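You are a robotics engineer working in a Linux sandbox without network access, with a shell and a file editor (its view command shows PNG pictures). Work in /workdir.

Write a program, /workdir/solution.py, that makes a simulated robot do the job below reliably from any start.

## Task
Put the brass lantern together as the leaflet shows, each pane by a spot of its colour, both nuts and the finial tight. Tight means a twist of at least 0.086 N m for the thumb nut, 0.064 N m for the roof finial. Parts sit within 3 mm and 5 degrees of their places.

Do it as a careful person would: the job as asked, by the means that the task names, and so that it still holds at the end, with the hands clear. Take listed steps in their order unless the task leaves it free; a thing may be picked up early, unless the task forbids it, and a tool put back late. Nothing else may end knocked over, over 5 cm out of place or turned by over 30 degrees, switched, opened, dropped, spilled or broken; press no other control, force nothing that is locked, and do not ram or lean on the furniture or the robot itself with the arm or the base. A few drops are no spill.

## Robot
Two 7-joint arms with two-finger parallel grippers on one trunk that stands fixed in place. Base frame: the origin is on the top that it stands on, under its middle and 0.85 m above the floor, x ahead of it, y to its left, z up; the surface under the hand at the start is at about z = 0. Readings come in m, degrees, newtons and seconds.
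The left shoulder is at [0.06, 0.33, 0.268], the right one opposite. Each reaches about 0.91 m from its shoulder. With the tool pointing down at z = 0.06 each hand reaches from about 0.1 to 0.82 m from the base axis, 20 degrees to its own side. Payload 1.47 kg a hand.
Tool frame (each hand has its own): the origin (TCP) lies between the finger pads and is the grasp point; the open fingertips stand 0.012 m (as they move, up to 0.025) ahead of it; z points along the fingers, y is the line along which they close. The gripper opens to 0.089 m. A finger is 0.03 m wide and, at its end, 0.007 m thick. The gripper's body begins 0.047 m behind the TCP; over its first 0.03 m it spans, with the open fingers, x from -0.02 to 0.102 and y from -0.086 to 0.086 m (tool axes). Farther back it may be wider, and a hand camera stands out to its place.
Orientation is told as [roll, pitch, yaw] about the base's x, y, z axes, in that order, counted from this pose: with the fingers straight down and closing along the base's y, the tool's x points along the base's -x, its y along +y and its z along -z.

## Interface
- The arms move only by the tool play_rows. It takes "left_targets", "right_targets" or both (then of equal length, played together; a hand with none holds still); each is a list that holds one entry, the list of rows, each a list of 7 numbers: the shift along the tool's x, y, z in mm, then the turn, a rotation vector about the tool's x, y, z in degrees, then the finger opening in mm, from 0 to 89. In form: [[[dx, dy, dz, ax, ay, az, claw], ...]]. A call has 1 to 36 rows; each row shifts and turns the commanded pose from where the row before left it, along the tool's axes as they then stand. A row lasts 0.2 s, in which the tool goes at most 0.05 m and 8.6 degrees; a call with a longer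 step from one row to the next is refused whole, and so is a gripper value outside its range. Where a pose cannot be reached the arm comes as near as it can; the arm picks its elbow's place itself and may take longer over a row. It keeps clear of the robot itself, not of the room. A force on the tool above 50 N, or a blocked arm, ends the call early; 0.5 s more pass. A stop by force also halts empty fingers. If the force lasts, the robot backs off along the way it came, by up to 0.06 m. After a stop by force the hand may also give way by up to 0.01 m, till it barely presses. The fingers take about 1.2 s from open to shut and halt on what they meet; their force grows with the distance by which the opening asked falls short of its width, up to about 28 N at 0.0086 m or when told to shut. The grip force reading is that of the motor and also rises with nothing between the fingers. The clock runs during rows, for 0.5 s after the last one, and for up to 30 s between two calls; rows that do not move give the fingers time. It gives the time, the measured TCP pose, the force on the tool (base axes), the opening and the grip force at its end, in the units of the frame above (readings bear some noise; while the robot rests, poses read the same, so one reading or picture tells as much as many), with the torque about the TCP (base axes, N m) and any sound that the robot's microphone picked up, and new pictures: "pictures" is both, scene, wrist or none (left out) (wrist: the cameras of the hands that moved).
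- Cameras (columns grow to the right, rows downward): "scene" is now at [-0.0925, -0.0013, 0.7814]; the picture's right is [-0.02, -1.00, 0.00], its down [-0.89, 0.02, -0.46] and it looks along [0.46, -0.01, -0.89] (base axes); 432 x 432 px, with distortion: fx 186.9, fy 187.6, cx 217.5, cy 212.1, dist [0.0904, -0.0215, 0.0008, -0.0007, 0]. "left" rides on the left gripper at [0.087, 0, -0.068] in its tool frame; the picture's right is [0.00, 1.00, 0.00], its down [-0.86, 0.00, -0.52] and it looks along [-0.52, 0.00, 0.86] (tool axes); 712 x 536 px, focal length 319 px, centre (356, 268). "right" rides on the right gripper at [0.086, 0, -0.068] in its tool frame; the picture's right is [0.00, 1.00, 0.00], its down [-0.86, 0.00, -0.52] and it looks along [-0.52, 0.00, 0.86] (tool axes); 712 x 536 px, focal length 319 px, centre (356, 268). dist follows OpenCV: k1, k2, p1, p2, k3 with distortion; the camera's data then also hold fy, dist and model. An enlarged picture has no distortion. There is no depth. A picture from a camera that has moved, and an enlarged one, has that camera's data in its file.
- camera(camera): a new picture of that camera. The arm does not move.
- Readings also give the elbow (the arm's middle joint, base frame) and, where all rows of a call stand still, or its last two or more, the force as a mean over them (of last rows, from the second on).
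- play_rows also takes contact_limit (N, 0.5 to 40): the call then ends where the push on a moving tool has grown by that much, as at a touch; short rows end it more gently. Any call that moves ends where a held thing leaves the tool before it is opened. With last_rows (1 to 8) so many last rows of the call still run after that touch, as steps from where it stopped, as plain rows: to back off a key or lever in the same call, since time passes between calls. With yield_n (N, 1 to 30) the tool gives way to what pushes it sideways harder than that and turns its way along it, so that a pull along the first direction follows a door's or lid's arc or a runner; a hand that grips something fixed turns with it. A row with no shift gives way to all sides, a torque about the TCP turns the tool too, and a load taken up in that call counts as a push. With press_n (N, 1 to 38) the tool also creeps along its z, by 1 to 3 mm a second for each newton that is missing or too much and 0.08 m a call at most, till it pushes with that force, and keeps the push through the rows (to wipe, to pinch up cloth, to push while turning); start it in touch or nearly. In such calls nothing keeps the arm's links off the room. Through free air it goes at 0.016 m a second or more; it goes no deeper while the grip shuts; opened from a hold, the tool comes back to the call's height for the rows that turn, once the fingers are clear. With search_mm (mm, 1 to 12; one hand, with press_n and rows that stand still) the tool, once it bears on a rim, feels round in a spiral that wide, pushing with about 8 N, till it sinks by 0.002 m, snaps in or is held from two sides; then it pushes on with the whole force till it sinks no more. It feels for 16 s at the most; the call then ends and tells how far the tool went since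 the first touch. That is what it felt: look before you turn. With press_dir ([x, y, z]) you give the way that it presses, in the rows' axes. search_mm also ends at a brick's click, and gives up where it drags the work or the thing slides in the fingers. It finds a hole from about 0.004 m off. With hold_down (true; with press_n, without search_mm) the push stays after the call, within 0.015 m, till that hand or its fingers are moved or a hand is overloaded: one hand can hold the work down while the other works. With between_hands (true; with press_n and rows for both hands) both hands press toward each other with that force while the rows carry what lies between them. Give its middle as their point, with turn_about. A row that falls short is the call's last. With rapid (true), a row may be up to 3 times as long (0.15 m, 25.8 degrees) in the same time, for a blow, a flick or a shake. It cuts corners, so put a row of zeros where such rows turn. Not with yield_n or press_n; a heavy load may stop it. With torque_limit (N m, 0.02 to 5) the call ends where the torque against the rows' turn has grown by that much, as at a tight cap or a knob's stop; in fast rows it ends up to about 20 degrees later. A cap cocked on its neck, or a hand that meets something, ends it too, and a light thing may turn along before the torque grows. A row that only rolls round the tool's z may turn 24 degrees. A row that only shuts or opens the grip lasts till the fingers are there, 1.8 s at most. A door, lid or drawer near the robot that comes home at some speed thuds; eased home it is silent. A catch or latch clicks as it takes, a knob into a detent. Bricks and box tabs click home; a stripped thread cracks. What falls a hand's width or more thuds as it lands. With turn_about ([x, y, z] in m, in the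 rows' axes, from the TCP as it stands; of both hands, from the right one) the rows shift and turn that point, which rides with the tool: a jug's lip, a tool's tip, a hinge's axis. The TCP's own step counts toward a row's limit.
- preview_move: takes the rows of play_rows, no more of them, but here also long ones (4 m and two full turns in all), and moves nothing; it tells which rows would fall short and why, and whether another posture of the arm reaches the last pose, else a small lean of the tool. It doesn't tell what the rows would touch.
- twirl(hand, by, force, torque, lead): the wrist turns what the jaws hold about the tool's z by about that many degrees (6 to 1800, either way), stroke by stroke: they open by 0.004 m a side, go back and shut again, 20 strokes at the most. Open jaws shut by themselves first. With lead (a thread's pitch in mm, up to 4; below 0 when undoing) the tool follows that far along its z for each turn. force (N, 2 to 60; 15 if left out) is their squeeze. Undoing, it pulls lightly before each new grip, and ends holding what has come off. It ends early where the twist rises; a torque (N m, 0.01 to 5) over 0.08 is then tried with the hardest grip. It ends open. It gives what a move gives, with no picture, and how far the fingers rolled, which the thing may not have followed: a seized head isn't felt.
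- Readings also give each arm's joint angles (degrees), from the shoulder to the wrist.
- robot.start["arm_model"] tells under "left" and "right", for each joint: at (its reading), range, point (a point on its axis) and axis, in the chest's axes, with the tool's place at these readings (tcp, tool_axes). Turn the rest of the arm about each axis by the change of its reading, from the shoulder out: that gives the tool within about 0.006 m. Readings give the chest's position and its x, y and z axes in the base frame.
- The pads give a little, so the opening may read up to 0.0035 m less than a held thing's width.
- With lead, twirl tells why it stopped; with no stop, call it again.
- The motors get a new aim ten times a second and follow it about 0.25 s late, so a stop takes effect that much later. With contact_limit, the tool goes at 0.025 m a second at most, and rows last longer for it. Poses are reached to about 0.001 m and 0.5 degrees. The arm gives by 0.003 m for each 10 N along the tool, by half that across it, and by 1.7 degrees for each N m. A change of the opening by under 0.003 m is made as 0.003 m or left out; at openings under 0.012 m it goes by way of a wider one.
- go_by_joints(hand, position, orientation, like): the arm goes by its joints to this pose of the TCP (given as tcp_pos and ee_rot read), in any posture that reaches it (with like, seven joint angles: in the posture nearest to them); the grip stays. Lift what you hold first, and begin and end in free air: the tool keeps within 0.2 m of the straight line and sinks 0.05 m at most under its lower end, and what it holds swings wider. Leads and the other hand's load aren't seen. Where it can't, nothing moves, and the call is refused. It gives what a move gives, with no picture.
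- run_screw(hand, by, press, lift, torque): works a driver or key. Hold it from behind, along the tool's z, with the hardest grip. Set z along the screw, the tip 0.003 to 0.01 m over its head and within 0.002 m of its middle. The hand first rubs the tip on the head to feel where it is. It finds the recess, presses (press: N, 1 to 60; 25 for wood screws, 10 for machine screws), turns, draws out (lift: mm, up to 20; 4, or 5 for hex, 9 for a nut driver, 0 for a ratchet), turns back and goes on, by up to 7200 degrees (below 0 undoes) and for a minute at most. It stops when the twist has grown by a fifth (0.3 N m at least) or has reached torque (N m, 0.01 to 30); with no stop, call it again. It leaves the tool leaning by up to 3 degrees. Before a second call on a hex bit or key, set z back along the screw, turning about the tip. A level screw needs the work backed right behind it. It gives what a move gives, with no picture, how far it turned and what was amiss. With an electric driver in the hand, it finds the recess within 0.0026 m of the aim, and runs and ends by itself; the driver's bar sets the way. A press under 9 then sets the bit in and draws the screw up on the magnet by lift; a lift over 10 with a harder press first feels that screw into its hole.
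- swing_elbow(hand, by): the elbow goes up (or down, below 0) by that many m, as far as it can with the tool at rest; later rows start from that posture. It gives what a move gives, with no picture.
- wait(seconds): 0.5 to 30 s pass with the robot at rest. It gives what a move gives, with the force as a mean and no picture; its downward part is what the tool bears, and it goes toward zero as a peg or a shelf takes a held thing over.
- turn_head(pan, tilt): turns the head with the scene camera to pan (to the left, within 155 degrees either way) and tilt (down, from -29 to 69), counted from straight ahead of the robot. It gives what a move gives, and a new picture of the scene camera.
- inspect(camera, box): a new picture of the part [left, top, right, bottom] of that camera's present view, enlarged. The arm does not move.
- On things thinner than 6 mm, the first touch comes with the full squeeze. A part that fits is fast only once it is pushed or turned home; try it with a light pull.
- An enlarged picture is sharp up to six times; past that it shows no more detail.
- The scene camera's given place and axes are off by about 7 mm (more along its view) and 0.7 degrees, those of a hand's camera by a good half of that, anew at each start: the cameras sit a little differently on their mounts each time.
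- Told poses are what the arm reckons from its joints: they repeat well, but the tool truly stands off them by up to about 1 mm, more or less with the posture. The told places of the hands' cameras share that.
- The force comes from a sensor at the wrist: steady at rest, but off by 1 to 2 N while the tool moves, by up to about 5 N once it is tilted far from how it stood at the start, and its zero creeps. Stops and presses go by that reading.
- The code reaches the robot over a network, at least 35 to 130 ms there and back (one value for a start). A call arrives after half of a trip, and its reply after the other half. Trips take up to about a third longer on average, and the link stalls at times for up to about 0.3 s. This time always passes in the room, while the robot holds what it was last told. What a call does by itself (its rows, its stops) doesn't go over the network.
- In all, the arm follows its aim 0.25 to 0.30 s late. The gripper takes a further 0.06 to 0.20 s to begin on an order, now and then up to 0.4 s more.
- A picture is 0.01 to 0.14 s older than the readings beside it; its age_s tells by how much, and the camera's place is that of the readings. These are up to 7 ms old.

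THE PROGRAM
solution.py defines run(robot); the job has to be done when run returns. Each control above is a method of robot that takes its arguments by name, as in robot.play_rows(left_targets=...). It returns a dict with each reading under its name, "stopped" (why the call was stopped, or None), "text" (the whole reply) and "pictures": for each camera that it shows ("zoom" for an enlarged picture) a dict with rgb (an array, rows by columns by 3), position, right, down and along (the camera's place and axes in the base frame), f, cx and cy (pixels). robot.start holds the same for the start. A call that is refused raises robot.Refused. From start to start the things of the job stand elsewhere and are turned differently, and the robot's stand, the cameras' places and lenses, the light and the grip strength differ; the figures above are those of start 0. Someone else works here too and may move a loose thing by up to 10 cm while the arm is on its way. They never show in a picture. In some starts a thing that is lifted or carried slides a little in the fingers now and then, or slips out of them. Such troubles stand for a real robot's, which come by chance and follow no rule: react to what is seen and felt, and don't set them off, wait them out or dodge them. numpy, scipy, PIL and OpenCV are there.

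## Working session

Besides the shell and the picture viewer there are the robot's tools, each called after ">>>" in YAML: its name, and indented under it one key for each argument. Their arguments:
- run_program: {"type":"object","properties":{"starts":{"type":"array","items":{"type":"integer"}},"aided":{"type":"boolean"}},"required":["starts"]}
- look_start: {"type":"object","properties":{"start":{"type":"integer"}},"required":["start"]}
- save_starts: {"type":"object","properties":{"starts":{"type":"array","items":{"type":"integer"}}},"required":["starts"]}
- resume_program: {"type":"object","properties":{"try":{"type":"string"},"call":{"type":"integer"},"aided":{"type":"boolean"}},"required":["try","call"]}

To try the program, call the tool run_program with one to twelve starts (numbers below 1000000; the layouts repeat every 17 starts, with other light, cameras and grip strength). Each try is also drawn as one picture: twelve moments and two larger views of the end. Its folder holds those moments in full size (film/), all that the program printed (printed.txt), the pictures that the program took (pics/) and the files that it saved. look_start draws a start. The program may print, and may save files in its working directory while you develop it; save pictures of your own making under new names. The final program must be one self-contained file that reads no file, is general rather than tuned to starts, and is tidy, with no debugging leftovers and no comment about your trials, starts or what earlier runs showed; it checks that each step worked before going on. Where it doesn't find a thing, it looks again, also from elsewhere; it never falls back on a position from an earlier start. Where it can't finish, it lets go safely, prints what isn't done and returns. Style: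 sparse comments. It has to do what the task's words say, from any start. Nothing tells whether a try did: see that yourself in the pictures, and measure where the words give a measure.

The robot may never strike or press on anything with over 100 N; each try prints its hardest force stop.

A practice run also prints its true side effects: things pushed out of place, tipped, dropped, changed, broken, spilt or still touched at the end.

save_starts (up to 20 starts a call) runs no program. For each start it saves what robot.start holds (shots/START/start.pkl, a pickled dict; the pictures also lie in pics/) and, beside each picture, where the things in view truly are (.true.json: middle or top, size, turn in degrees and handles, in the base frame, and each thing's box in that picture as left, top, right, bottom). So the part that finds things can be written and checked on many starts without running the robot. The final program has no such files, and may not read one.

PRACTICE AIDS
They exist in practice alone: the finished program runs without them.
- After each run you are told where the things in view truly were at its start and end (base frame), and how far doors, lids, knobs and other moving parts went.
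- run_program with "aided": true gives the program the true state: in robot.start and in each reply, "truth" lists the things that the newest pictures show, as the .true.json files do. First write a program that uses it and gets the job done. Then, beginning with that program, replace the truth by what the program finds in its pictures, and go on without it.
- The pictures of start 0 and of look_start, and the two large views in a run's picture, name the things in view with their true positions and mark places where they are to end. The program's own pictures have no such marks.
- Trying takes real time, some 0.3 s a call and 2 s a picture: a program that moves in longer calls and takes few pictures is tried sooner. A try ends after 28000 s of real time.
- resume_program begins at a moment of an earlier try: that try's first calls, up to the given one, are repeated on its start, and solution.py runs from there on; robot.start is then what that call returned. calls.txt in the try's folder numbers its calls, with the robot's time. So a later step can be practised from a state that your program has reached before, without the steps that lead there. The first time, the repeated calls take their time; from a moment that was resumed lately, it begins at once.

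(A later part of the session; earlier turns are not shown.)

```bash
cd /workdir/dev; cat find.py arm.py
```

```text
from parts import *

# ---------------------------------------------------------------- finding things

CELL = 1.5 * MM
AREA = np.array([[.03, -.66], [.57, .66]])
GRID = np.stack(np.meshgrid(*(np.arange(a, b, CELL) for a, b in AREA.T), indexing='ij'), -1)


def white_of(view):
    """Log colour of the grey counter, which makes up much of an overview."""
    log = np.log(view.rgb[::3, ::3].reshape(-1, 3) + 4.)
    log = log[(log[:, 1] > np.log(70)) & (log.max(1) < np.log(245))]
    warmth = log[:, 0] - log[:, 2]
    grey = log[np.abs(warmth - np.percentile(warmth, 25)) < .06]
    return np.median(grey - grey[:, 1:2], axis=0)


def paints(view, white):
    """Masks of the kit's materials, by colour ratios that shadows leave alone."""
    rgb = cv2.GaussianBlur(view.rgb.astype(np.float32), (0, 0), 1.)
    r, g, b = (np.log(rgb + 4) - white.astype(np.float32)).transpose(2, 0, 1)
    gold, warmth = g - b - .8 * (r - g), r - b
    masks = dict(brass=(gold > .4) & (r > g) & (r - g < .75), red=(r - g > .4) & (gold < 0),
                 green=(g - r > .06) & (g - b > .12), blue=(b - g > .12) & (b - r > .1),
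                 wood=(gold > .08) & (gold < .4) & (warmth > .4))
    for colour in COLOURS:
        masks[colour] &= rgb.min(2) < 150
    wax = (warmth < .42) & (gold > .05) & (gold < .25) & (rgb[..., 1] > 50)
    masks['wax'] = cv2.morphologyEx(wax.astype(np.uint8), cv2.MORPH_OPEN, np.ones((5, 5), np.uint8)) > 0
    masks['ground'] = masks['wood'] | (np.abs(warmth) < .12) & (np.abs(gold) < .05) & (rgb[..., 1] < 200)
    return masks


def silhouette(canvas, shape, T, to_pixels):
    for points, faces in shape.solids:
        if faces:
            hull = cv2.convexHull((to_pixels(apply(T, points)) * 8).clip(-1e5, 1e5).round().astype(np.int32))
            cv2.fillConvexPoly(canvas, hull, 1, shift=3)
    return canvas


def from_above(view, image, z):
    """The image as it falls on the level z, with rows along x and columns along y."""
    at = view.project(np.dstack([GRID[::8, ::8], np.full(GRID[::8, ::8].shape[:2], z)]))
    rows, columns = np.nonzero(((at > -200) & (at < view.size + 200)).all(2))
    if len(rows) < 20:
        return np.zeros(GRID.shape[:2], np.float32)
    H = cv2.findHomography(np.c_[columns, rows] * 8., at[rows, columns])[0]
    return cv2.warpPerspective(image.astype(np.float32), H, GRID.shape[1::-1],
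                               flags=cv2.INTER_LINEAR | cv2.WARP_INVERSE_MAP)


class Board:
    """The wooden board; its frame has x across it and y along it."""

    def __init__(self, views):
        wood = np.max([from_above(view, view.masks['wood'], BOARD_TOP) for view in views], axis=0) > .5
        wood = cv2.morphologyEx(wood.astype(np.uint8), cv2.MORPH_OPEN, np.ones((7, 7), np.uint8))
        labels = cv2.connectedComponents(cv2.dilate(wood, np.ones((15, 15), np.uint8)))[1] * wood
        cells = GRID[labels == np.bincount(labels[labels > 0], minlength=1).argmax()]
        corners = cv2.boxPoints(cv2.minAreaRect(cells.astype(np.float32)))
        across = min(corners[1] - corners[0], corners[2] - corners[1], key=np.linalg.norm)
        R = turn(UP, heading(across * np.sign(across[0])))
        low, high = np.percentile(cells @ R[:2, :2], [.3, 99.7], axis=0)
        self.half = (high - low) / 2 + MM
        self.pose = frame(R, R @ np.r_[(low + high) / 2, 0])

    def inside(self, points):
        """How far points lie within the board's rim (below 0: beyond it)."""
        return (self.half - np.abs(apply(inv(self.pose), points)[..., :2])).min(-1)

    def level(self, points, margin=-3 * MM):
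        return np.where(self.inside(points) > -margin, BOARD_TOP, 0.)

    def rest(self, kind, R, xy):
        """Pose of a part that rests in orientation R with its middle over xy."""
        T = frame(R, np.r_[xy, 0] - R @ kind.middle)
        points = apply(T, kind.shape.cloud)
        return shift(z=(self.level(points) - points[:, 2]).max()) @ T


def evidence(view, paint, known):
    """Per pixel: 1 where unexplained paint shows, -1 on bare ground, 0 where neither can be told."""
    covered = np.zeros(view.rgb.shape[:2], np.uint8)
    for shape, T in (*view.blockers, *known):
        silhouette(covered, shape, T, view.project)
    covered = cv2.dilate(covered, np.ones((7, 7), np.uint8)) > 0
    return np.where(covered, 0, np.where(view.masks[paint], 1., -1. * view.masks['ground'])).astype(np.float32)


def agreement(kind, T, views, images):
    """How well a part's silhouettes match the paint in the views' evidence, from 0 to 1."""
    painted, told = 0, 30
    for view, image in zip(views, images):
        if view.shows(apply(T, kind.middle)):
            body = silhouette(np.zeros(image.shape, np.uint8), kind.shape, T, view.project)
            inside, around = image[body > 0], image[halo(body, 1.5 * MM / view.pixel_size(T[:3, 3])) > 0]
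            painted += (inside > 0).sum()
            told += (inside != 0).sum() + .2 * (inside == 0).sum() + (around > 0).sum()
    return painted / told


def halo(body, gap):
    inner, outer = (cv2.dilate(body, np.ones((2 * int(k * gap) + 1,) * 2, np.uint8)) for k in (1.3, 4.5))
    return outer - inner


def candidates(kind, views, images, board, orientations, zone, seeds):
    """For each blob of paint within the zone, the poses whose silhouettes best cover it, one for each slope."""
    top = .02 if kind.large else np.median([np.ptp(kind.shape.points @ R[2]) for R in orientations])
    z = BOARD_TOP + top / 2
    layers = [from_above(view, image, z + dz * top) for dz in ((0, -.4, .4) if top > .04 else (0,))
              for view, image in zip(views, images)]
    paint = sum(m.clip(0) for m in layers) / np.maximum(sum(np.abs(m) for m in layers), 1)
    size = int(kind.radius / CELL)
    heat = zone * (cv2.blur(paint, (2 * size,) * 2) - cv2.blur(paint, (3 * size + 12,) * 2))
    reach = 8 + int(max(kind.radius, kind.height / 2 * (top < .04)) / CELL / 2)
    span = int(1.15 * np.linalg.norm(kind.shape.points - kind.middle, axis=1).max() / CELL) + 18
    maps = [np.pad(m, span + reach) for m in layers[:len(views)]]
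    found = []
    while len(found) < seeds and heat.max() > .03:
        i, j = np.unravel_index(heat.argmax(), heat.shape)
        cv2.circle(heat, (int(j), int(i)), size + 8, 0, -1)
        windows = [m[i:i + 2 * (span + reach) + 1, j:j + 2 * (span + reach) + 1] for m in maps]
        windows = [(view, w) for view, w in zip(views, windows) if (w[span:-span, span:-span] > 0).any()]
        here = []
        for R in orientations:
            T = board.rest(kind, R, GRID[i, j])
            gain, area = np.zeros((2 * reach + 1,) * 2, np.float32), 1
            for view, window in windows:
                def to_cells(points):
                    ground = view.eye + (points - view.eye) * (z - view.eye[2]) / (points[:, 2:] - view.eye[2])
                    return ((ground[:, :2] - GRID[i, j]) / CELL + span)[:, ::-1]
                body = silhouette(np.zeros((2 * span + 1,) * 2, np.float32), kind.shape, T, to_cells)
                template = np.dstack([body, -halo(body, 1)])
                x, y, w, h = cv2.boundingRect(template.any(2).astype(np.uint8))
                part = window[y:y + h + 2 * reach, x:x + w + 2 * reach]
                gain += cv2.matchTemplate(np.dstack([part, part.clip(0)]), template[y:y + h, x:x + w], cv2.TM_CCORR)
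                area += body.sum()
            step = np.array(np.unravel_index(gain.argmax(), gain.shape)) - reach
            here.append((gain.max() / np.sqrt(area * max(len(windows), 1)), R, GRID[i, j] + step * CELL))
        here.sort(key=lambda h: -h[0])
        best = {round(abs(R[2, 2]), 1): (gain, R, xy) for gain, R, xy in here[::-1] if gain > .6 * here[0][0] > 0}
        found.append([board.rest(kind, R, xy) for _, R, xy in sorted(best.values(), key=lambda h: -h[0])])
    return [guesses for guesses in found if guesses]


def variants(kind, T):
    """Poses whose silhouettes look much like that of T."""
    if kind in (CUP, CANDLE, NUT) and T[2, 2] < .9:
        return [T, T @ shift(z=kind.height) @ frame(DOWN)]
    return [T]


def merit(shape, T, views, others=()):
    """Length (m) of the shape's visible edges that the pictures bear out, less a charge for all of them."""
    total = 0.
    for view in views:
        points, directions = view.outline(shape, T, 4000, others)
        if len(points):
            offsets, clear = view.edges(*view.across(apply(T, points), directions @ T[:3, :3].T), 3)
            total += ((clear * np.exp(-.5 * (offsets / 1.2) ** 2)).max(1) - .35).sum() * 2 * view.pixel_size(T[:3, 3])
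    return total


def sixth(kind, T, views, others=()):
    """The base and the roof look alike every 60 degrees, but for the long rods and their holes."""
    marks = {BASE: ROD_TIPS, ROOF: ROOF_HOLES}.get(kind)
    if marks is None:
        return T
    return max((T @ spin(a) for a in (0, 60, -60)), key=lambda P: merit(marks, P, views, others))


def racked(kind, T):
    return kind in PANES.values() and abs(T[2, 2]) > .99


def refine(kind, guesses, views, others=(), level=None, restarts=0):
    """The best fit of a loose part that may lie or lean in any way, and the share of its edges found."""
    views = [view for view in views if view.shows(apply(guesses[0], kind.middle), 0)]
    others = [(shape, T) for shape, T in others if np.linalg.norm((T - guesses[0])[:2, 3]) < .13]
    fits = []
    for T in guesses:
        tilt = 1.5 if T[2, 2] > .998 and not kind.large else 15
        prior, pivot, around = spread(8, (tilt, tilt, 5 if kind.symmetry else .5)), shift(*kind.middle), others
        if racked(kind, T):
            prior, pivot, around = spread((8, 8, .01), (2, .01, 5)), np.eye(4), [*others, (RACK, T)]
        steps = np.random.default_rng(0).normal(size=(restarts, 6)) * np.minimum(prior, spread(1.8, 2.5))
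        for start in (T, *(T @ pivot @ twist(step) @ inv(pivot) for step in steps)):
            P, share = fit(kind.shape, start, views, prior, 6 * MM, around, pivot, None if kind.large else level,
                           500 if kind.large else 200)
            fits.append((merit(kind.shape, P, views, around), share, len(fits), P))
    _, share, _, T = max(fits)
    return sixth(kind, T, views, others), share


def pane_ends(kind, T, view, prior, foot=True):
    """Correct a pane seen edge-on within its own plane, by the ends of its coloured top edge and by its foot."""
    T = T @ shift(z=kind.height)
    eye, brass = apply(inv(T), view.eye), view.masks['brass'].astype(np.float32)
    marks = [((x * PANE_HALF, 0, 0), (x, 0, 0), view.masks[kind.paint] - brass) for x in (1, -1)]
    marks += [((np.sign(eye[0]) * PANE_HALF, 0, -kind.height), -3 * UP, brass)] * foot
    rows = [np.c_[np.diag(1 / prior), np.zeros(6)]]
    for point, way, image in marks:
        line = point + np.outer(np.arange(-60, 61) * .2 * MM, way)
        at = view.project(apply(T, line + np.array([[[0, y * MM, 0]] for y in (-1, 0, 1)]))).astype(np.float32)
        profile = cv2.remap(image, at[..., 0], at[..., 1], cv2.INTER_LINEAR, borderMode=cv2.BORDER_REPLICATE).mean(0)
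        drop = np.convolve(profile, np.sign(np.arange(-8, 9)) / 8, 'valid')
        if drop.max() > .6:
            seen = line[drop.argmax() + 8]
            normal = unit(np.cross(seen - eye, [0, 1, 0]))
            rows.append(np.r_[normal, np.cross(point, normal), normal @ (seen - point)] / (.2 * MM))
    rows = np.vstack(rows)
    log('marks', len(rows) - 6, rows[6:, 6] * .2)
    return T @ twist(np.linalg.lstsq(rows[:, :6], rows[:, 6], rcond=None)[0]) @ shift(z=-kind.height)


def find(wanted, views, board, known, zone):
    """(kind, pose) pairs for as many of the wanted kinds as can be told, beside the known (shape, pose) pairs."""
    wanted, known, found = list(wanted), list(known), []
    for kinds, tier in (*(([kind], 0) for kind in wanted if kind.large), (SMALL, 0), (SMALL, -1)):
        fits = []
        for kind in (kind for kind in kinds if kind in wanted):
            images = [evidence(view, kind.paint, known) for view in views]
            for guesses in candidates(kind, views, images, board, kind.orientations[tier], zone, wanted.count(kind) + 3):
                if agreement(kind, guesses[0], views, images) > .3:
                    guesses = [T for guess in guesses for T in variants(kind, guess)]
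                    T, share = refine(kind, guesses, views, known, board.level)
                    fits.append((share * agreement(kind, T, views, images), share, kind, T))
        for _, share, kind, T in sorted(fits, key=lambda f: -f[0]):
            if kind in wanted:
                match = agreement(kind, T, views, [evidence(view, kind.paint, known) for view in views])
                find.log.append((kind.name, apply(T, kind.middle), share, match))
                if match > .45 and share * match > .25:
                    if racked(kind, T):
                        T = refine(kind, [T], views, known, board.level, 10)[0]
                    wanted.remove(kind)
                    known.append((kind.shape, T))
                    found.append((kind, T))
    return found
find.log=[]
from find import *

# ---------------------------------------------------------------- the arms

SHUT = 0.
WIDE = 89 * MM
PAD = 16 * MM


class Setback(Exception):
    """A step did not go as planned."""


def fingertip(width):
    """How far the fingertips stand ahead of the TCP."""
    return np.sqrt(.055 ** 2 - (width / 2 - .0089) ** 2) - .03


def hand_blocks(width):
    """Blocks that hold one half of the hand, each as (low, high) corners in the tool frame."""
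    y, z = width / 2, fingertip(width)
    return np.array([[(-PAD, y, z - .04), (PAD, y + .0065, z)],
                     [(-.009, y, z - .04), (.009, y + .0135, z - .009)],
                     [(-.012, y - .002, z - .06), (.012, y + .022, z - .036)],
                     [(-.012, y - .002, z - .07), (.012, y + .036, z - .048)],
                     [(-.015, 0, z - .1), (.015, .056 + .34 * width, z - .06)],
                     [(-.028, 0, -.08), (.028, .05, -.047)],
                     [(-.039, 0, -.2), (.039, .05, -.07)],
                     [(-.06, 0, -.13), (0, .02, -.086)],
                     [(0, 0, -.11), (.11, .022, -.06)]])


@functools.cache
def hand_shape(width_mm, blocks=9):
    halves = hand_blocks(width_mm * MM)[:blocks].transpose(0, 2, 1) / MM
    return Shape(*(box(x, ys, z) for x, y, z in halves for ys in (y, -y[::-1])))


class Arm:
    def __init__(self, robot, name):
        self.robot, self.name, self.side = robot, name, 1 if name == 'left' else -1
        model = robot.start['arm_model'][name]
        chest = frame(np.transpose(robot.start['chest axes']), robot.start['chest position'])
        self.zero, self.limits = np.radians(model['at']), np.radians(model['range']).T + [[.07], [-.07]]
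        self.points, self.axes = apply(chest, model['point']), unit(model['axis']) @ chest[:3, :3].T
        self.home = chest @ frame(Rotation.from_matrix(np.transpose(model['tool_axes'])).as_matrix(), model['tcp'])
        self.shoulder = self.points[1]
        self.mount, self.white = np.eye(4), None
        self.aim, self.claw, self.holding = np.eye(4), WIDE, None
        self.read(robot.start)
        self.camera = inv(self.pose) @ camera_pose(robot.start['pictures'][name])

    def forward(self, joints):
        """Tool pose, and a point and the direction of each joint's axis."""
        R, t, points, axes = np.eye(3), np.zeros(3), [], []
        turns = Rotation.from_rotvec(self.axes * (joints - self.zero)[:, None]).as_matrix()
        for step, point, axis in zip(turns, self.points, self.axes):
            points.append(R @ point + t)
            axes.append(R @ axis)
            R, t = R @ step, t + R @ (point - step @ point)
        return frame(R, t) @ self.home, np.array(points), np.array(axes)

    def solve(self, T, seed=None):
        """Joint angles that reach T with the elbow up, or None."""
        if seed is None:
            azimuth = heading(T[:3, 3] - .2 * T[:3, 2] - self.shoulder)
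            level = align(T[:3, 2], -UP) @ T[:3, 0]
            seed = np.radians([-self.side * azimuth, -20, 0, 120, 0, 70, wrap(self.side * (heading(level) - azimuth))])
        joints = seed.copy()
        for _ in range(60):
            P, points, axes = self.forward(joints)
            error = np.r_[(T - P)[:3, 3], .3 * Rotation.from_matrix(T[:3, :3] @ P[:3, :3].T).as_rotvec()]
            J = np.vstack([np.cross(axes, P[:3, 3] - points).T, .3 * axes.T])
            inverse = J.T @ np.linalg.inv(J @ J.T + 1e-4 * np.eye(6))
            step = inverse @ error - (np.eye(7) - inverse @ J) @ (joints * [0, 0, .5, 0, .15, 0, 0])
            joints += step * min(1, .3 / np.abs(step).max())
            joints[:6] = joints[:6].clip(*self.limits[:, :6])
            if np.abs(step).max() < .003:
                break
        joints[6] = np.radians(wrap(np.degrees(joints[6])))
        return joints if np.linalg.norm(error) < MM and abs(joints[6]) < self.limits[1, 6] else None

    def links(self, joints):
        """Points along the middle of the wrist and the forearm."""
        T, points, axes = self.forward(joints)
        wrist, elbow = points[5], points[3]
        line = [apply(T, [0, 0, -.1]), points[6], wrist, wrist - axes[4] * (axes[4] @ (wrist - elbow)), elbow]
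        return np.vstack([np.linspace(a, b, 8) for a, b in zip(line, line[1:])])

    def read(self, reply):
        roll, pitch, yaw = reply[self.name + '_ee_rot']
        self.pose = frame(tool_axes(yaw, pitch, roll), reply[self.name + '_tcp_pos'])
        self.width, self.joints = reply[self.name + '_width'], np.radians(reply[self.name + '_joint angles'])
        self.force = np.array(reply[self.name + '_ft_force'])
        if reply['stopped'] or not near(self.aim, self.pose, 1.5 * MM, 1):
            self.aim = self.pose
        if self.holding and self.width < max(self.holding - 8 * MM, .4 * MM):
            self.holding = None
            raise Setback('the part slipped out of the fingers')
        return reply

    def call(self, control, **arguments):
        try:
            return self.read(getattr(self.robot, control)(**arguments))
        except self.robot.Refused as refusal:
            self.aim = self.pose
            raise Setback(str(refusal))

    def play(self, steps, **options):
        rows = [[*(step[:3] / MM), *np.degrees(step[3:]), self.claw / MM] for step in steps]
        return self.call('play_rows', **{self.name + '_targets': [np.array(rows).tolist()]}, **options)

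    def line(self, *targets, pace=.03, touch=None):
        """Go straight from target to target. With `touch` (N), stop at a contact and return False."""
        poses = [self.aim]
        for T in targets:
            start, whole = poses[-1], untwist(inv(poses[-1]) @ T)
            count = int(max(np.linalg.norm(whole[:3]) / pace, np.degrees(np.linalg.norm(whole[3:])) / 7) + .99)
            poses += [start @ twist(whole * (k + 1) / count) for k in range(count)]
        for k in range(0, len(poses) - 1, 36):
            part = poses[k:k + 37]
            self.aim = part[-1]
            reply = self.play([untwist(inv(a) @ b) for a, b in zip(part, part[1:])],
                              **({'contact_limit': touch} if touch else {}))
            if reply['stopped'] and touch:
                return False
            if reply['stopped'] or apart(self.pose, part[-1])[0] > 6 * MM:
                log('short', {k: v for k, v in reply.items() if not k.startswith(('left_', 'right_', 'chest', 'head', 'text', 'pict'))})
                raise Setback(reply['stopped'] or 'the arm fell short')
        return True

    def jump(self, T, joints):
        self.aim = T
        angles = Rotation.from_matrix(T[:3, :3] @ DOWN).as_euler('xyz', degrees=True)
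        reply = self.call('go_by_joints', hand=self.name, position=T[:3, 3].tolist(), orientation=angles.tolist(),
                          like=np.degrees(joints).tolist())
        if reply['stopped']:
            raise Setback(reply['stopped'])

    def fingers(self, opening):
        self.claw, self.holding = min(opening, WIDE), None
        self.play([np.zeros(6)])

    def view(self, box):
        picture = self.robot.inspect(camera=self.name, box=box)['pictures']['zoom']
        view = View(picture, self.mount, [(hand_shape(round(self.width / MM), 6), self.pose)])
        if self.white is None:
            self.white = white_of(view)
        view.masks = paints(view, self.white)
        return view

    def zoom(self, points, margin=12 * MM):
        """An enlarged picture of the place where these points are."""
        camera = self.robot.start['pictures'][self.name]
        p = apply(inv(self.pose @ self.camera @ self.mount), points)
        centre, depth = np.array([camera['cx'], camera['cy']]), p[:, 2:].clip(.03)
        low, high = ((p[:, :2] - margin) / depth).min(0), ((p[:, :2] + margin) / depth).max(0)
        half = centre * np.clip(((high - low) / 2 * camera['f'] / centre).max(), 1 / 6, 1)
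        middle = ((low + high) / 2 * camera['f'] + centre).clip(half, 2 * centre - half)
        return self.view(np.r_[middle - half, middle + half].round().astype(int).tolist())
```

```bash
cd /workdir/dev; cat plan.py dbg.py res.sh t_plan.py mont.py show.py
```

```text
from arm import *

# ---------------------------------------------------------------- planning

STANDOFF, LIFT = .045, .02
RELEASE = 7 * MM
FAR_LIMIT = .125
SLOPES = -30, -15, 0, 10, 15, 20, 30, 35, 45, 55, 70
ROLLS = 0, -12, 12, -24, 24, -35, 35
SLACKS = (6, 0), (3.5, 2)


class Grasp:
    """A tool pose in a part's frame; `slope` is the angle by which a grasp from the side leans to the part's top."""

    def __init__(self, pose, width, cost=0., slope=None, slack=7 * MM):
        self.pose, self.width, self.cost, self.slope, self.opening = pose, width, cost, slope, width + 2 * slack


@functools.cache
def top_grasps(kind):
    if kind is CROWN:
        places = [side(k) @ shift(PANE_CIRCLE) @ spin(a) for k in range(6) for a in (90, -90)]
    elif kind is BASE:
        places = [corner(k) @ spin(a) for k in (0, 3) for a in (90, -90)]
    else:
        places = [spin(a) for a in range(0, 360, 180 if kind in PANES.values() else 15)]
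    back = shift(z=-fingertip(kind.width - 2 * MM))
    return [Grasp(P @ shift(z=kind.tip + PAD * np.sin(np.radians(abs(tilt)))) @ frame(turn([0, 1, 0], tilt) @ DOWN) @ back,
                  kind.width, cost + abs(tilt) / 10, slack=slack * MM)
            for P in places for tilt in (0, 10, -10, 16, -16, 25, -25) if abs(tilt) <= kind.tilt
            for slack, cost in ((7, 0), (3.5, 2))]


def deepest(T, pose, pads, board):
    """A grasp pushed on along the fingers as far as the ground allows."""
    corners = apply(pose @ T, pads)
    return T @ shift(z=min(((corners[:, 2] - board.level(corners, MM)).min() - 1.5 * MM) / -(pose @ T)[2, 2], .012))


def side_grasps(kind, pose, board):
    """Grasps across a part that lies or leans at this pose with its x axis up."""
    grasps, reach = [], fingertip(kind.width)
    line = np.outer(np.arange(*kind.band, MM), UP)
    for slope, roll, (slack, extra) in itertools.product(SLOPES, ROLLS, SLACKS):
        R = turn(UP, roll) @ turn([0, 1, 0], -90 - slope)
        if (pose[:3, :3] @ R)[2, 2] > -.72:
            continue
        pads = np.vstack([hand_shape(round(kind.width / MM + 2 * gap), 2).points for gap in (0, slack)])
        lean, options = turn([0, 1, 0], -lean_for(kind, slope)) @ turn(UP, -roll), []
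        for along in np.arange(-.01, kind.height + .02, MM):
            T = deepest(frame(R, (0, 0, along)) @ shift(z=-reach), pose, pads, board)
            x, _, z = apply(inv(T), line).T
            touched = line[(np.abs(x) < PAD - MM) & (z < reach - 1.5 * MM), 2]
            if len(touched) > 5:
                stands = (apply(T, pads) @ lean[2]).min() > (kind.shape.points @ lean[2]).min() + 2.5 * MM
                stands = stands and slope + kind.lean > 30
                options.append((not stands, abs(touched.mean() - kind.band.mean()) / .01 + 8 / len(touched), along, T))
        for lies, cost, _, T in [min(options), options[0], options[-1]] if options else []:
            grasps += [Grasp(T @ spin(flip), kind.width, cost + extra + abs(roll) / 10,
                             None if lies or flip and slope < 50 else slope, slack * MM) for flip in (0, 180)]
    return grasps


def end_grasps(kind, pose, board):
    """Grasps from end to end of a lying part, for places that leave no room beside it."""
    grasps, reach = [], fingertip(kind.height)
    for roll, aside, skew, (slack, extra) in itertools.product(ROLLS[:5], (0, -8, 8, -13, 13), (0, -10, 10), SLACKS):
        pads = np.vstack([hand_shape(round(kind.height / MM + 2 * gap), 2).points for gap in (0, slack)])
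        T = frame(turn(UP, roll) @ turn([0, 1, 0], -90), kind.middle) @ spin(90 + skew) @ shift(aside * MM, 0, -reach)
        T = deepest(T, pose, pads, board)
        if kind is not CANDLE and apply(inv(T), kind.middle)[2] < reach - 3 * MM:
            cost = 2 + extra + (abs(roll) + abs(aside) + abs(skew)) / 10
            grasps += [Grasp(T @ spin(flip), kind.height, cost, None, slack * MM) for flip in (0, 180)]
    return grasps


def lean_for(kind, slope):
    """Tilt at which a part held from the side is set down, so that the hand stays clear of the ground."""
    return np.clip(35 - slope, 0, kind.lean)


def clearance(T, width, points):
    """Least gap between the points and the hand on its way along its z axis to T."""
    p = apply(inv(T), points)
    p = p[(np.abs(p[:, :2]) < .19).all(1) & (p[:, 2] < .1)]
    p[:, 1] = np.abs(p[:, 1])
    low, high = hand_blocks(width).transpose(1, 0, 2)
    low[:, 2], high[0, 2] = -1, high[0, 2] - 4 * MM
    p, low, high = (a.astype(np.float32).T for a in (p, low, high))
    gaps = np.maximum(low[..., None] - p[:, None], p[:, None] - high[..., None]).clip(0)
    return np.sqrt((gaps ** 2).sum(0).min(initial=1))


def raised(T, by):
    """The hand drawn up by that much: back along its fingers, unless they lie flat."""
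    way = -T[:3, 2] if T[2, 2] < -.72 else UP
    return shift(*way * max(by, 0) / way[2]) @ T


def resting_pose(arm):
    return frame(tool_axes(100 * arm.side), arm.shoulder + [.28, .27 * arm.side, .09])


class Planner:
    """Finds an arm, a grasp and a goal for one part, clear of the obstacle points."""

    def __init__(self, arms, board, obstacles, shunned, hang=0.):
        self.arms, self.board, self.obstacles, self.shunned = arms, board, obstacles, shunned
        self.height = obstacles[:, 2].max() + .05 + hang
        self.tree = cKDTree(obstacles)
        self.pole = cKDTree(np.linspace([-.04, 0, 0], [-.08, 0, .8], 20))
        self.trunk = np.vstack([self.pole.data, *(np.linspace(arm.shoulder * [1, 1, 0], arm.shoulder, 14) for arm in arms)])
        self.idle = {arm: cKDTree(np.linspace(other.shoulder - [0, 0, .04], other.shoulder + [0, 0, .3], 12))
                     for arm, other in (arms, arms[::-1])}
        self.known = {}

    def beyond(self, points):
        """How far points reach over the board's far edge, behind which the counter is crowded."""
        return apply(inv(self.board.pose), points)[:, 0].max() - self.board.half[0]

    def hand_cost(self, T, width, opening):
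        key = (T[:3] + 1e-6).round(4).tobytes(), opening
            corners = np.vstack([apply(T, hand_shape(round(w / MM)).points) for w in (width, opening)])
            cost, over = np.inf, self.beyond(corners)
            if (corners[:, 2] - self.board.level(corners, 0)).min() > .5 * MM and over < FAR_LIMIT:
                close = self.obstacles[self.tree.query_ball_point(apply(T, [.02, 0, -.06]), .17)]
                gap = min(clearance(T, opening, close), clearance(T, opening, self.trunk) - .06)
                if gap > 1.5 * MM:
                    cost = 4 * max(1 - gap / .015, 0) ** 2 + max(over + .01, 0) / .012
            self.known[key] = cost

    def arm_cost(self, arm, T):
        key = (T[:3] + 1e-6).round(4).tobytes(), arm
            self.known[key] = np.inf
            low = arm.solve(T)
            high = None if low is None else arm.solve(raised(T, self.height - T[2, 3]), low)
            if high is not None and abs(high[6] - low[6]) < 1:
                links = np.vstack([arm.links(q) for q in (low, high)])
                gap = min(links[:, 2].min() - BOARD_TOP - .05, self.tree.query(links[3:])[0].min() - .05,
                          FAR_LIMIT - .05 - self.beyond(links), self.idle[arm].query(links)[0].min() - .185,
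                          self.pole.query(links)[0].min() - .12)
                if gap > 0:
                    reach = np.linalg.norm((T[:3, 3] - arm.shoulder)[:2])
                    self.known[key] = (3 * max(1 - gap / .03, 0) + ((reach - .38) / .2) ** 2 + abs(low[4]) / 2
                                       + 3 * max(abs(low[6]) - 2.5, 0) + 8 * max(low[3] - 2.85, 0)
                                       + 3 * max(.6 - high[3], 0))
        return self.known[key] + sum(5 for other, P in self.shunned if other is arm and near(P, T, .02, 12))

    def goal(self, arm, grasp, goals, limit=np.inf):
        """Cost and index of the cheapest of the (cost, pose of the part) goals."""
        choice = None
        for index, (cost, pose) in enumerate(goals):
            T = pose @ grasp.pose
            if cost < limit:
                cost += self.hand_cost(T, grasp.width, grasp.width + RELEASE)
            if cost < limit:
                cost += self.arm_cost(arm, T)
            if cost < limit:
                limit, choice = cost, index
        return limit, choice

    def pick(self, part, grasps, goals, busy):
        """The cheapest (arm, grasp, index of one of goals(grasp)), or None."""
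        cloud, picks = part.cloud, []
        for grasp in grasps:
            T = part.pose @ grasp.pose
            cost = grasp.cost + self.hand_cost(T, grasp.width, grasp.opening)
            way = (raised(T, 1) - T)[:3, 3]
            if cost < np.inf and min(self.tree.query(cloud[::4] + [0, 0, LIFT] + way * up, distance_upper_bound=.01)[0].min()
                                     for up in np.arange(.01, .13, .015)) > 4 * MM:
                picks += [(cost + self.arm_cost(arm, T) + .5 * (arm is not busy), arm, grasp) for arm in self.arms]
        least, choice = np.inf, None
        for cost, arm, grasp in sorted(picks, key=lambda p: p[0]):
            if cost + 1.5 >= least:
                break
            rest, index = self.goal(arm, grasp, goals(grasp), least - cost)
            if index is not None:
                least, choice = cost + rest, (arm, grasp, index)
        return choice

    def access(self, T, width):
        """Cost of taking a part with the hand at T."""
        return self.hand_cost(T, width, width + .012) + min(self.arm_cost(arm, T) for arm in self.arms)

    def spots(self, origin, reserved, room=.035, count=14):
        """Free places on the board as (cost, point), the roomy and near ones first."""
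        x, y = (np.arange(.03 - half, half - .029, .01) for half in self.board.half)
        points = apply(self.board.pose, [(a, b, BOARD_TOP) for a in x for b in y])
        taken = np.vstack([self.obstacles[self.obstacles[:, 2] > BOARD_TOP + MM], *reserved])
        free = cKDTree(taken[:, :2]).query(points[:, :2])[0]
        cost = np.linalg.norm(points - origin, axis=1) / .3 + 3 * np.maximum(1 - (free - room) / .04, 0)
        cost += np.where(free > room, 0, np.inf) + np.maximum(.05 - self.board.inside(points), 0) / .02
        found = []
        while len(found) < count and cost.min() < np.inf:
            found.append((cost.min(), points[cost.argmin()]))
            cost[np.linalg.norm(points - found[-1][1], axis=1) < .03] = np.inf
        return found
"""dev harness: logging, overlays, state saving for resume"""
import os; os.environ['OMP_NUM_THREADS']='1'
import sys,time,pickle,builtins,traceback
import numpy as np, cv2
cv2.setNumThreads(1)
np.set_printoptions(precision=4,suppress=True,linewidth=200)
ST=dict(n=0,calls=0,t=0)
def fmt(a):
    if isinstance(a,(float,np.floating)): return '%.4g'%a
    if isinstance(a,np.ndarray): return '['+' '.join('%.4f'%x if np.abs(a).max()<1 and len(a)<4 else '%.1f'%x for x in a.ravel())+']'
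    if isinstance(a,list): return '['+' '.join(fmt(x) for x in a)+']'
    return str(a)
def pack(v): return dict(rgb=cv2.imencode('.png',v.rgb)[1],told=v.told,pose=v.pose,f=v.f,centre=v.centre,white=v.white,hand=v.hand)
def log(*a,show=None,views=None):
    tag=''
    if a==('SAVE',): return save(JOB[0])
    if views: return pickle.dump(dict(views=[pack(v) for v in views]),open('views%04d.pkl'%ST['calls'],'wb'))
    if show:
        from vis import apply
        view,shape,T=show; im=(255*(view.rgb/255.)**.8).astype(np.uint8); p,_=view.outline(shape,T,500)
        for x,y in view.project(apply(T,p)): cv2.circle(im,(int(round(x)),int(round(y))),0 if len(p)>300 else 1,(0,255,255),-1)
        pickle.dump(dict(views=[pack(view)],T=T,what=a[:2],before=ST.get('before')),open('o%03d.pkl'%(ST['n']+1),'wb'))
        ST['n']+=1; tag='#%d'%ST['n']; cv2.imwrite('o%03d.jpg'%ST['n'],im[...,::-1],[1,88])
    print('%d/%.0f'%(ST['calls'],ST['t']),*map(fmt,a),tag,flush=True)
builtins.log=log
class Proxy:
    def __init__(s,r): s._r=r; s.start=r.start; s.Refused=r.Refused
    def __getattr__(s,n):
        f=getattr(s._r,n)
        def g(**k):
            ST['calls']+=1; r=f(**k); ST['t']=r.get('t',ST['t'])
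            if r.get('stopped') and n!='twirl' and 'changed by as much as was asked' not in r['stopped']: log('  stop',n,r['stopped'][:150].replace('the force on the tool changed by as much as was asked; the commanded pose now lies on the row','TOUCH|').split('|')[0])
            for key in r:
                if 'sound' in key or 'heard' in key: log('  sound',r[key])
            return r
        return g
import job as J
_view=J.Arm.view
def view(self,box):
    v=_view(self,box); v.white=self.white; v.hand=(round(self.width*1000),self.pose); return v
J.Arm.view=view
def load_views(f):
    out=[]
    D=pickle.load(open(f,'rb'))
    for d in D['views'] if isinstance(D,dict) else D:
        if d['rgb'].ndim<3: d['rgb']=cv2.imdecode(d['rgb'],1)
        T=d['told']; v=J.View(dict(rgb=d['rgb'],right=T[:3,0],down=T[:3,1],along=T[:3,2],position=T[:3,3],f=d['f'],cx=d['centre'][0]+.5,cy=d['centre'][1]+.5),blockers=[(J.hand_shape(d['hand'][0],6),d['hand'][1])])
        v.pose=d['pose']; v.masks=J.paints(v,d["white"]); v.white=d["white"]; v.hand=d["hand"]; out.append(v)
    return out
_zoom=J.Arm.zoom
def zoom(self,*a):
    ST['before']=[(p.kind.name,p.pose,p.seat) for p in JOB[0].parts]; return _zoom(self,*a)
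J.Arm.zoom=zoom
JOB=[None]; _init=J.Job.__init__
def init(self,r): _init(self,r); JOB[0]=self
J.Job.__init__=init
KINDS=[J.BASE,J.ROOF,J.CROWN,*J.SMALL]
def save(job):
    d=dict(ST=dict(ST),start=job.arms[0].robot.start,job={k:v for k,v in job.__dict__.items() if k not in('arms','parts','base','busy','shunned','load','lookouts')},busy=job.arms.index(job.busy) if job.busy else None,
      parts=[{k:v for k,v in p.__dict__.items() if k!='kind'} for p in job.parts],arms=[{k:v for k,v in a.__dict__.items() if k!='robot'} for a in job.arms])
    pickle.dump(d,open('state%04d.pkl'%ST['calls'],'wb')); print('S%d'%ST['calls'],end=' ')
def load(robot,f):
    d=pickle.load(open(f,'rb')); ST.update(d['ST']); now=robot.start; robot.start=d['start']; job=J.Job(robot); job.__dict__.update(d['job'])
    for p,x in zip(job.parts,d['parts']): p.__dict__.update(x)
    for a,x in zip(job.arms,d['arms']): a.__dict__.update(x)
    job.busy=None if d['busy'] is None else job.arms[d['busy']]
    return job
#!/bin/bash
# res.sh TRY CALL [python line]: writes a solution.py that resumes from a saved state
cat > /workdir/solution.py <<EOT
import sys; sys.path.insert(0,'/workdir/dev')
from dbg import *
def run(robot):
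    job=load(Proxy(robot),'/workdir/runs/$1/state%04d.pkl'%$2)
    try:
        ${3:-pass}
        job.assemble()
    except Exception: print(traceback.format_exc()[-500:])
EOT
from dbg import *
import job as J
from job import *
class Fake:
    Refused=Exception; start=None
OUT=[]
def lg(*a,**k):
    if a[0]=='plan seat':
        if VERB or a[-1]>1 or a[1] in('nut','finial'): OUT.append('%s:%s%s'%(a[1],a[2][0],'/%.0f'%a[-1] if a[-1]>1 else ''))
    elif a[0]=='plan move': OUT.append('MOVE(%s %s %s z%.2f->%.0f,%.0f %s)'%(a[1],a[2][0],a[3],a[4][2],*a[5][:2]*1e3,'up' if a[6][2]>.7 else 'lie'))
    elif a[0]=='plan base': OUT.append('BASE(%s %.0f,%.0f)'%(a[1][0],*a[2][:2]*1e3))
builtins.log=lg; VERB=0
def pick(self,arm,part,grasp,views=()): self.busy=arm; return Load(arm,part,grasp)
def insert(self,load,seat,entry): p=load.part; p.seat=seat; p.pose=self.base.pose@seat; p.tight=True
def set_down(self,load,goal):
    part=load.part
    if .8 < goal[2, 2] < .999 and part.kind.lean: goal = self.board.rest(part.kind, align(goal[:3, 2], UP) @ goal[:3, :3], goal[:2, 3])
    part.pose = canonical(part.kind, goal)
Job.pick=pick; Job.insert=Job.screw_on=insert; Job.set_down=set_down; Job.examine=lambda s,p:[]; Job.sight_lantern=Job.search=Job.overview=lambda *a:None
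J.PATIENCE=4
for f in sys.argv[1:]:
    job=load(Fake(),'states/state%04d.pkl'%int(f) if f.isdigit() else f); OUT.clear(); t=time.process_time()
    job.parts=[p for p in job.parts if p.pose is not None]
    job.assemble(); print(f,'%.0fs'%(time.process_time()-t),' '.join(OUT),[p.kind.name for p in job.unfinished()] or '',flush=True)
import sys, numpy as np
from PIL import Image, ImageDraw
def mont(files, out, cols=2, w=712):
    ims=[Image.open(f).convert('RGB') if isinstance(f,str) else Image.fromarray(f) for f in files]
    ims=[i.resize((w,int(i.height*w/i.width)),Image.LANCZOS) if i.width!=w else i for i in ims]
    h=max(i.height for i in ims); rows=(len(ims)+cols-1)//cols
    M=Image.new('RGB',(w*cols,h*rows))
    for k,i in enumerate(ims):
        M.paste(i,(k%cols*w,k//cols*h))
        if isinstance(files[k],str): ImageDraw.Draw(M).text((k%cols*w+3,k//cols*h+3),'/'.join(files[k].split('/')[-1:])[:-4],fill=(0,255,255))
    M.save(out)
if __name__=='__main__':
    mont(sys.argv[3:],'/workdir/pics/a.png',int(sys.argv[1]),int(sys.argv[2]))
import sys; sys.path.insert(0,'/workdir/dev')
from vis import *
from data import *
from mont import mont
np.set_printoptions(precision=4,suppress=True,linewidth=160)
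def draw(view,items,k=1,im=None,col=(0,255,255)):
    if im is None: im=cv2.resize(view.rgb,None,fx=k,fy=k,interpolation=cv2.INTER_CUBIC)
    for sh,T in items:
        p,_=view.outline(sh,T,1500)
        for x,y in (view.project(apply(T,p))+.5)*k: im[int(y),int(x)]=col
    return im
```

```bash
cd /workdir/dev; sed -n 1,300p job.py
```

```text
from plan import *

# ---------------------------------------------------------------- the job

OVERVIEW = [136, 0, 576, 331]
LOOKOUTS = [[(.36, .32, 12, 20), (.29, .08, 180, 10)], [(.29, .3, 180, 10), (.36, .1, 0, 20)]]
STEPS = [[CUP], [CANDLE], [COLUMN], [CROWN], PANES.values(), [ROOF], [NUT], [FINIAL]]
TOUCH = 4.
HOVER, LEAD_IN = .015, 6 * MM
PATIENCE = 3


class Part:
    def __init__(self, kind):
        self.kind, self.pose, self.seat, self.tight, self.rank = kind, None, None, False, 0

    @property
    def cloud(self):
        return apply(self.pose, self.kind.shape.cloud)


class Load:
    """A part in a hand."""

    def __init__(self, arm, part, grasp):
        self.arm, self.part, self.grasp, self.origin, self.held = arm, part, grasp, part.pose, inv(grasp.pose)

    def hand_at(self, pose):
        return pose @ inv(self.held)


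def canonical(kind, T):
    """The same placement, with a reversible part's top up and a round part's x axis as high as can be."""
    if kind.reversible and T[2, 2] < 0:
        T = T @ shift(z=kind.height) @ frame(DOWN)
    return T if kind.symmetry else T @ spin(heading(T[2]))


class Job:
    def __init__(self, robot):
        self.arms = [Arm(robot, 'left'), Arm(robot, 'right')]
        self.parts = [Part(kind) for kind in KIT]
        self.base = self.parts[0]
        self.base.seat = np.eye(4)
        self.board, self.busy, self.colours = None, None, None
        self.fixtures, self.shunned, self.load = np.zeros((0, 3)), [], None
        self.lookouts = itertools.cycle(LOOKOUTS)

    # ---- what is known

    def solids(self, *but):
        return [(p.kind.shape, p.pose) for p in self.parts if p.pose is not None and p not in but]

    def obstacles(self, *but):
        return np.vstack([self.fixtures, *(apply(T, shape.cloud) for shape, T in self.solids(*but))])

    def seated(self, *kinds):
        return [p for p in self.parts if p.seat is not None and (p.kind in kinds or not kinds)]

    def movable(self):
        return [p for p in self.parts if p.pose is not None and p.seat is None and not p.kind.symmetry]

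    def move_lantern(self, part, pose):
        for p in self.seated():
            p.pose = pose @ inv(part.seat) @ p.seat

    # ---- moving about

    def travel(self, arm, T, load=np.zeros((0, 3))):
        """Take the hand, and the load points that ride with it, over everything to T."""
        self.employ(arm)
        body = np.vstack([hand_shape(round(arm.width / MM)).points, load])
        ceiling = self.obstacles()[:, 2].max(initial=.13)

        def above(P, margin):
            return raised(P, ceiling + margin - apply(P, body)[:, 2].min())

        def drawn_in(P):
            return shift(min(self.board.pose[0, 3] + self.board.half[0] - P[0, 3], 0)) @ P if self.board else P

        try:
            joints = arm.solve(T)
            for margin in (.025, .05, .08, .12):
                start, end = above(arm.aim, margin), above(T, margin)
                first = arm.solve(drawn_in(start), arm.joints)
                last = None if joints is None else arm.solve(drawn_in(end), joints)
                if last is None:
                    raise Setback('out of reach')
                way = np.linspace(arm.joints if first is None else first, last, 12)
                if min(apply(arm.forward(q)[0], body)[:, 2].min() for q in way) > ceiling + .018:
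                    break
            arm.line(start, drawn_in(start))
            legs = int(np.abs(way[-1] - way[0])[[0, 2, 3]].max() / 1.1) + 1
            for between in np.linspace(way[0], last, legs + 1)[1:-1]:
                arm.jump(arm.forward(between)[0], between)
            arm.jump(drawn_in(end), last)
            arm.line(end, above(T, .02))
            if not arm.line(T, pace=.005, touch=TOUCH):
                raise Setback('something is in the way')
        except Setback:
            self.shunned.append((arm, T))
            raise

    def employ(self, arm):
        """Get the other arm out of this one's way."""
        if self.busy not in (arm, None):
            self.rest(self.busy)
        self.busy = arm

    def rest(self, arm):
        self.busy = None
        self.travel(arm, resting_pose(arm))
        self.busy = None

    # ---- looking

    def overview(self):
        views, places = [], next(self.lookouts)
        for arm in self.arms:
            for x, y, yaw, pitch in places:
                self.travel(arm, frame(tool_axes(yaw * arm.side, pitch), (x, y * arm.side, .335)))
                views.append(arm.view(OVERVIEW))
                views[-1].arm = arm
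        return views

    def calibrate(self, arm):
        """Work out how the hand's camera sits, from views of the base all round."""
        base, views = self.base, []
        for yaw, height in ((20, .27), (110, .21), (200, .27), (290, .21)):
            R = tool_axes(arm.side * (yaw - 30))
            self.travel(arm, frame(R, np.r_[base.pose[:2, 3], height] - .03 * R[:, 0]))
            views.append(arm.zoom(base.cloud, 2 * MM))
        for reach in (10 * MM, 2 * MM):
            fits = [fit(BASE.shape, base.pose, [view], spread(6, 2), reach, self.solids(base)) for view in views]
            seen = [inv(view.pose) @ T for view, (T, _) in zip(views, fits)]

            def misfit(x):
                mount, pose = twist(x[:6]), base.pose @ twist(x[6:])
                points = apply(pose, BASE.shape.cloud)
                return np.concatenate([x[:6] / spread(4, .5), [(self.board.level(points) - points[:, 2]).max() / (.2 * MM)],
                                       *(untwist(inv(pose) @ view.told @ mount @ T) / spread(.5, .15)
                                         for view, T in zip(views, seen))])
            result = least_squares(misfit, np.zeros(12), x_scale=MM)
            arm.mount, base.pose = twist(result.x[:6]), base.pose @ twist(result.x[6:])
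            for view in views:
                view.pose = view.told @ arm.mount
        log('calib', arm.name, result.x[:6] / spread(1, 1), base.pose[:3, 3], [round(s, 2) for _, s in fits], np.abs(result.fun).max())
        if np.abs(result.fun).max() > 6 or min(share for _, share in fits) < .35:
            raise Setback('the base did not stay in place')

    def zone(self, margin):
        """The cells of the grid in which to look: on the board and round it, but for the robot's feet."""
        feet = [np.linalg.norm(GRID - arm.shoulder[:2], axis=2) > .075 for arm in self.arms]
        return np.all([*feet, self.board.inside(np.dstack([GRID, GRID[..., 0]])) > -margin], axis=0)

    def still_there(self, kind, pose, views, others):
        T, share = refine(kind, [pose], views, others, self.board.level)
        match = agreement(kind, T, views, [evidence(view, kind.paint, others) for view in views])
        return share * match > .2 and apart(T @ shift(*kind.middle), pose @ shift(*kind.middle))[0] < 8 * MM

    def search(self, views):
        """Check everything against these views and look for what is not where it was."""
        log('views', views=views)
        solids = [placed(solid, part.seat) for part in self.seated() for solid in part.kind.shape.solids]
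        yaw = heading(self.base.pose[:3, 0])
        lantern = Kind('lantern', solids, [[turn(UP, yaw + a) for a in range(-30, 31, 6)]], symmetry=180)
        for part in self.parts:
            if part.pose is not None and part.seat is None:
                if not self.still_there(part.kind, part.pose, views, self.solids(part)):
                    part.pose = None
        loose = self.solids(*self.seated())
        if not self.still_there(lantern, self.base.pose, views, loose):
            for _, T in find([lantern], views, self.board, loose, self.zone(.1)):
                self.move_lantern(self.base, T)
                log('lantern moved', T[:3, 3], heading(T[:3, 0]) - yaw)
        lost = [part for part in self.parts if part.pose is None]
        for kind, T in find([part.kind for part in lost], views, self.board, self.solids(), self.zone(.18)):
            next(p for p in lost if p.kind is kind and p.pose is None).pose = canonical(kind, T)
        log('search', [(p.kind.name, None if p.pose is None else (apply(p.pose, p.kind.middle).round(3).tolist(), round(angle(p.pose[:3, 2], UP)), round(heading(p.pose[:3, 0])))) for p in lost if len(lost) < 9 or p.pose is None or p.pose[2, 2] < .995])

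    def get_ready(self):
        for arm in self.arms:
            self.rest(arm)
        views = self.overview()
        self.board = Board(views)
        found = find([BASE], views[1::2], self.board, [], self.zone(.08))
        if not found:
            raise Setback('the base is nowhere to be seen')
        self.base.pose = found[0][1]
        for arm in self.arms[::-1]:
            self.calibrate(arm)
        for view in views:
            view.pose = view.told @ view.arm.mount
        self.board = Board(views)
        self.search(views)
        self.colours = self.spot_colours(views)
        self.fixtures = self.find_fixtures()
        log('board', self.board.pose[:2, 3], self.board.half, self.colours)

    def spot_colours(self, views):
        """The colour of the spot by each side of the base; facing sides share one."""
        votes = np.zeros((3, 3))
        for k, view in itertools.product(range(6), views):
            points = apply(self.base.pose @ side(k) @ shift(SPOT_CIRCLE), circle(4, 16)[0])
            x, y = view.project(points[view.shows(points)]).round().astype(int).T
            votes[k % 3] += [view.masks[colour][y, x].sum() for colour in COLOURS]
        order = max(itertools.permutations(range(3)), key=lambda order: votes[range(3), order].sum())
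        return [COLOURS[i] for i in order] * 2

    def find_fixtures(self):
        """Points of the board's rim, of the racks under the panes and of the rails under the crown."""
        corners = self.board.half * [[1, 1], [1, -1], [-1, -1], [-1, 1], [1, 1]]
        rim = np.vstack([np.linspace(a, b, 150) for a, b in zip(corners, corners[1:])])
        points = [apply(self.board.pose, np.c_[rim, np.full(len(rim), BOARD_TOP - 2 * MM)])]
        for part in self.parts:
            if part.pose is not None and part.kind in PANES.values():
                points.append(apply(part.pose, RACK.cloud))
            if part.pose is not None and part.kind is CROWN:
                points.append(apply(frame(self.board.pose[:3, :3], part.pose[:3, 3]), RAILS.cloud))
        return np.vstack(points)

    def sight(self, arm, part, views=()):
        """Measure a loose part anew from where the hand is; returns the view."""
        view, others = arm.zoom(part.cloud), self.solids(part)
        T, share = refine(part.kind, variants(part.kind, part.pose), [view, *views], others, self.board.level, 5)
        if racked(part.kind, T):
            T = pane_ends(part.kind, T, view, spread((8, .01, .01), .01), foot=False)
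        match = agreement(part.kind, T, [view], [evidence(view, part.kind.paint, others)])
        log('sight', part.kind.name, apply(T, part.kind.middle), 'd', apply(T, part.kind.middle) - apply(part.pose, part.kind.middle), 'tilt', angle(T[:3, 2], UP), share, match, show=(view, part.kind.shape, T))
        if share * (1 + match) < .55:
            raise Setback(f'the {part.kind.name} is not where it was')
        part.pose = T
        return view

    def sight_lantern(self, arm, blockers=()):
        """Measure the lantern anew by its uppermost large part."""
        anchor = [p for kind in (BASE, CROWN, ROOF) for p in self.seated(kind)][-1]
        view = arm.zoom(anchor.cloud, 2 * MM)
        T, share = fit(anchor.kind.shape, anchor.pose, [view], spread((4, 4, 1), (.2, .2, 2)), 5 * MM,
                       [*self.solids(anchor), *blockers])
        log('lantern', anchor.kind.name, T[:3, 3], 'd', untwist(inv(anchor.pose) @ T) / spread(1, 1), share, show=(view, anchor.kind.shape, T))
        if share < .3:
            raise Setback('the lantern is not where it was')
        self.move_lantern(anchor, T)
        return view

    def sight_hold(self, load):
        """Measure how a part sits in the hand."""
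        arm, kind = load.arm, load.part.kind
        T = arm.pose @ load.held
        view = arm.zoom(apply(T, kind.shape.cloud), 4 * MM)
        prior = spread((2, .7, 2), (3, 3, 2) if kind.large else (.7, 3, .5))
        if kind in PANES.values():
            T, prior = pane_ends(kind, T, view, spread((3, .01, 3), (.01, 3, .01))), spread((.01, 1, .01), (.4, .01, .4))
        T, share = fit(kind.shape, T, [view], prior, 3 * MM, pivot=inv(load.held) @ shift(z=.015))
        log('hold', kind.name, untwist(inv(arm.pose) @ T @ load.grasp.pose) / spread(1, 1), share, arm.width, arm.force, show=(view, kind.shape, T))
        load.held = inv(arm.pose) @ T

    def sight_stud(self, load, top):
        """The pose at the tip of a threaded rod, measured past the part in the hand."""
        arm = load.arm
        view = arm.zoom(apply(top, STUD.points))
        T, share = fit(STUD, top, [view], spread((2, 2, .3), .01), 3 * MM, [(load.part.kind.shape, arm.pose @ load.held)])
        log('stud', (T - top)[:3, 3] / MM, share, show=(view, STUD, T))
        return T if share > .3 else top

    # ---- handling

    def reach(self, arm, part, grasp, views=()):
        """Bring the open fingers round a part."""
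        self.employ(arm)
        arm.fingers(grasp.opening)
        planned = part.pose @ grasp.pose
        self.travel(arm, planned @ shift(z=-STANDOFF), apply(inv(grasp.pose), part.kind.shape.points))
        self.sight(arm, part, views)
        if not part.kind.symmetry:
            part.pose = part.pose @ spin(heading((inv(part.pose) @ planned)[:3, 1]) - heading(grasp.pose[:3, 1]))
        T = part.pose @ grasp.pose
        if not near(T, planned, .015, 15):
            raise Setback(f'the {part.kind.name} lies otherwise than it seemed')
        arm.line(T @ shift(z=5 * MM - STANDOFF), pace=.01)
        if not arm.line(T, pace=.004, touch=TOUCH) and not near(arm.pose, T, 3 * MM):
            self.shunned.append((arm, T))
            raise Setback(f'the hand met something above the {part.kind.name}')

    def pick(self, arm, part, grasp, views=()):
        self.reach(arm, part, grasp, views)
        arm.fingers(SHUT)
        log('grip', part.kind.name, arm.width, untwist(inv(part.pose @ grasp.pose) @ arm.pose) / spread(1, 1))
        if not max(grasp.width - 5 * MM, .4 * MM) < arm.width < grasp.width + 2.5 * MM:
            self.let_go(arm, max(arm.width, grasp.width))
            raise Setback(f'the fingers missed the {part.kind.name}')
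        self.load = Load(arm, part, grasp)
        arm.holding = grasp.width
        if part is not self.base:
            part.pose = None
        arm.line(shift(z=LIFT) @ arm.aim, pace=.008)
        return self.load

    def carry(self, load, goal):
```

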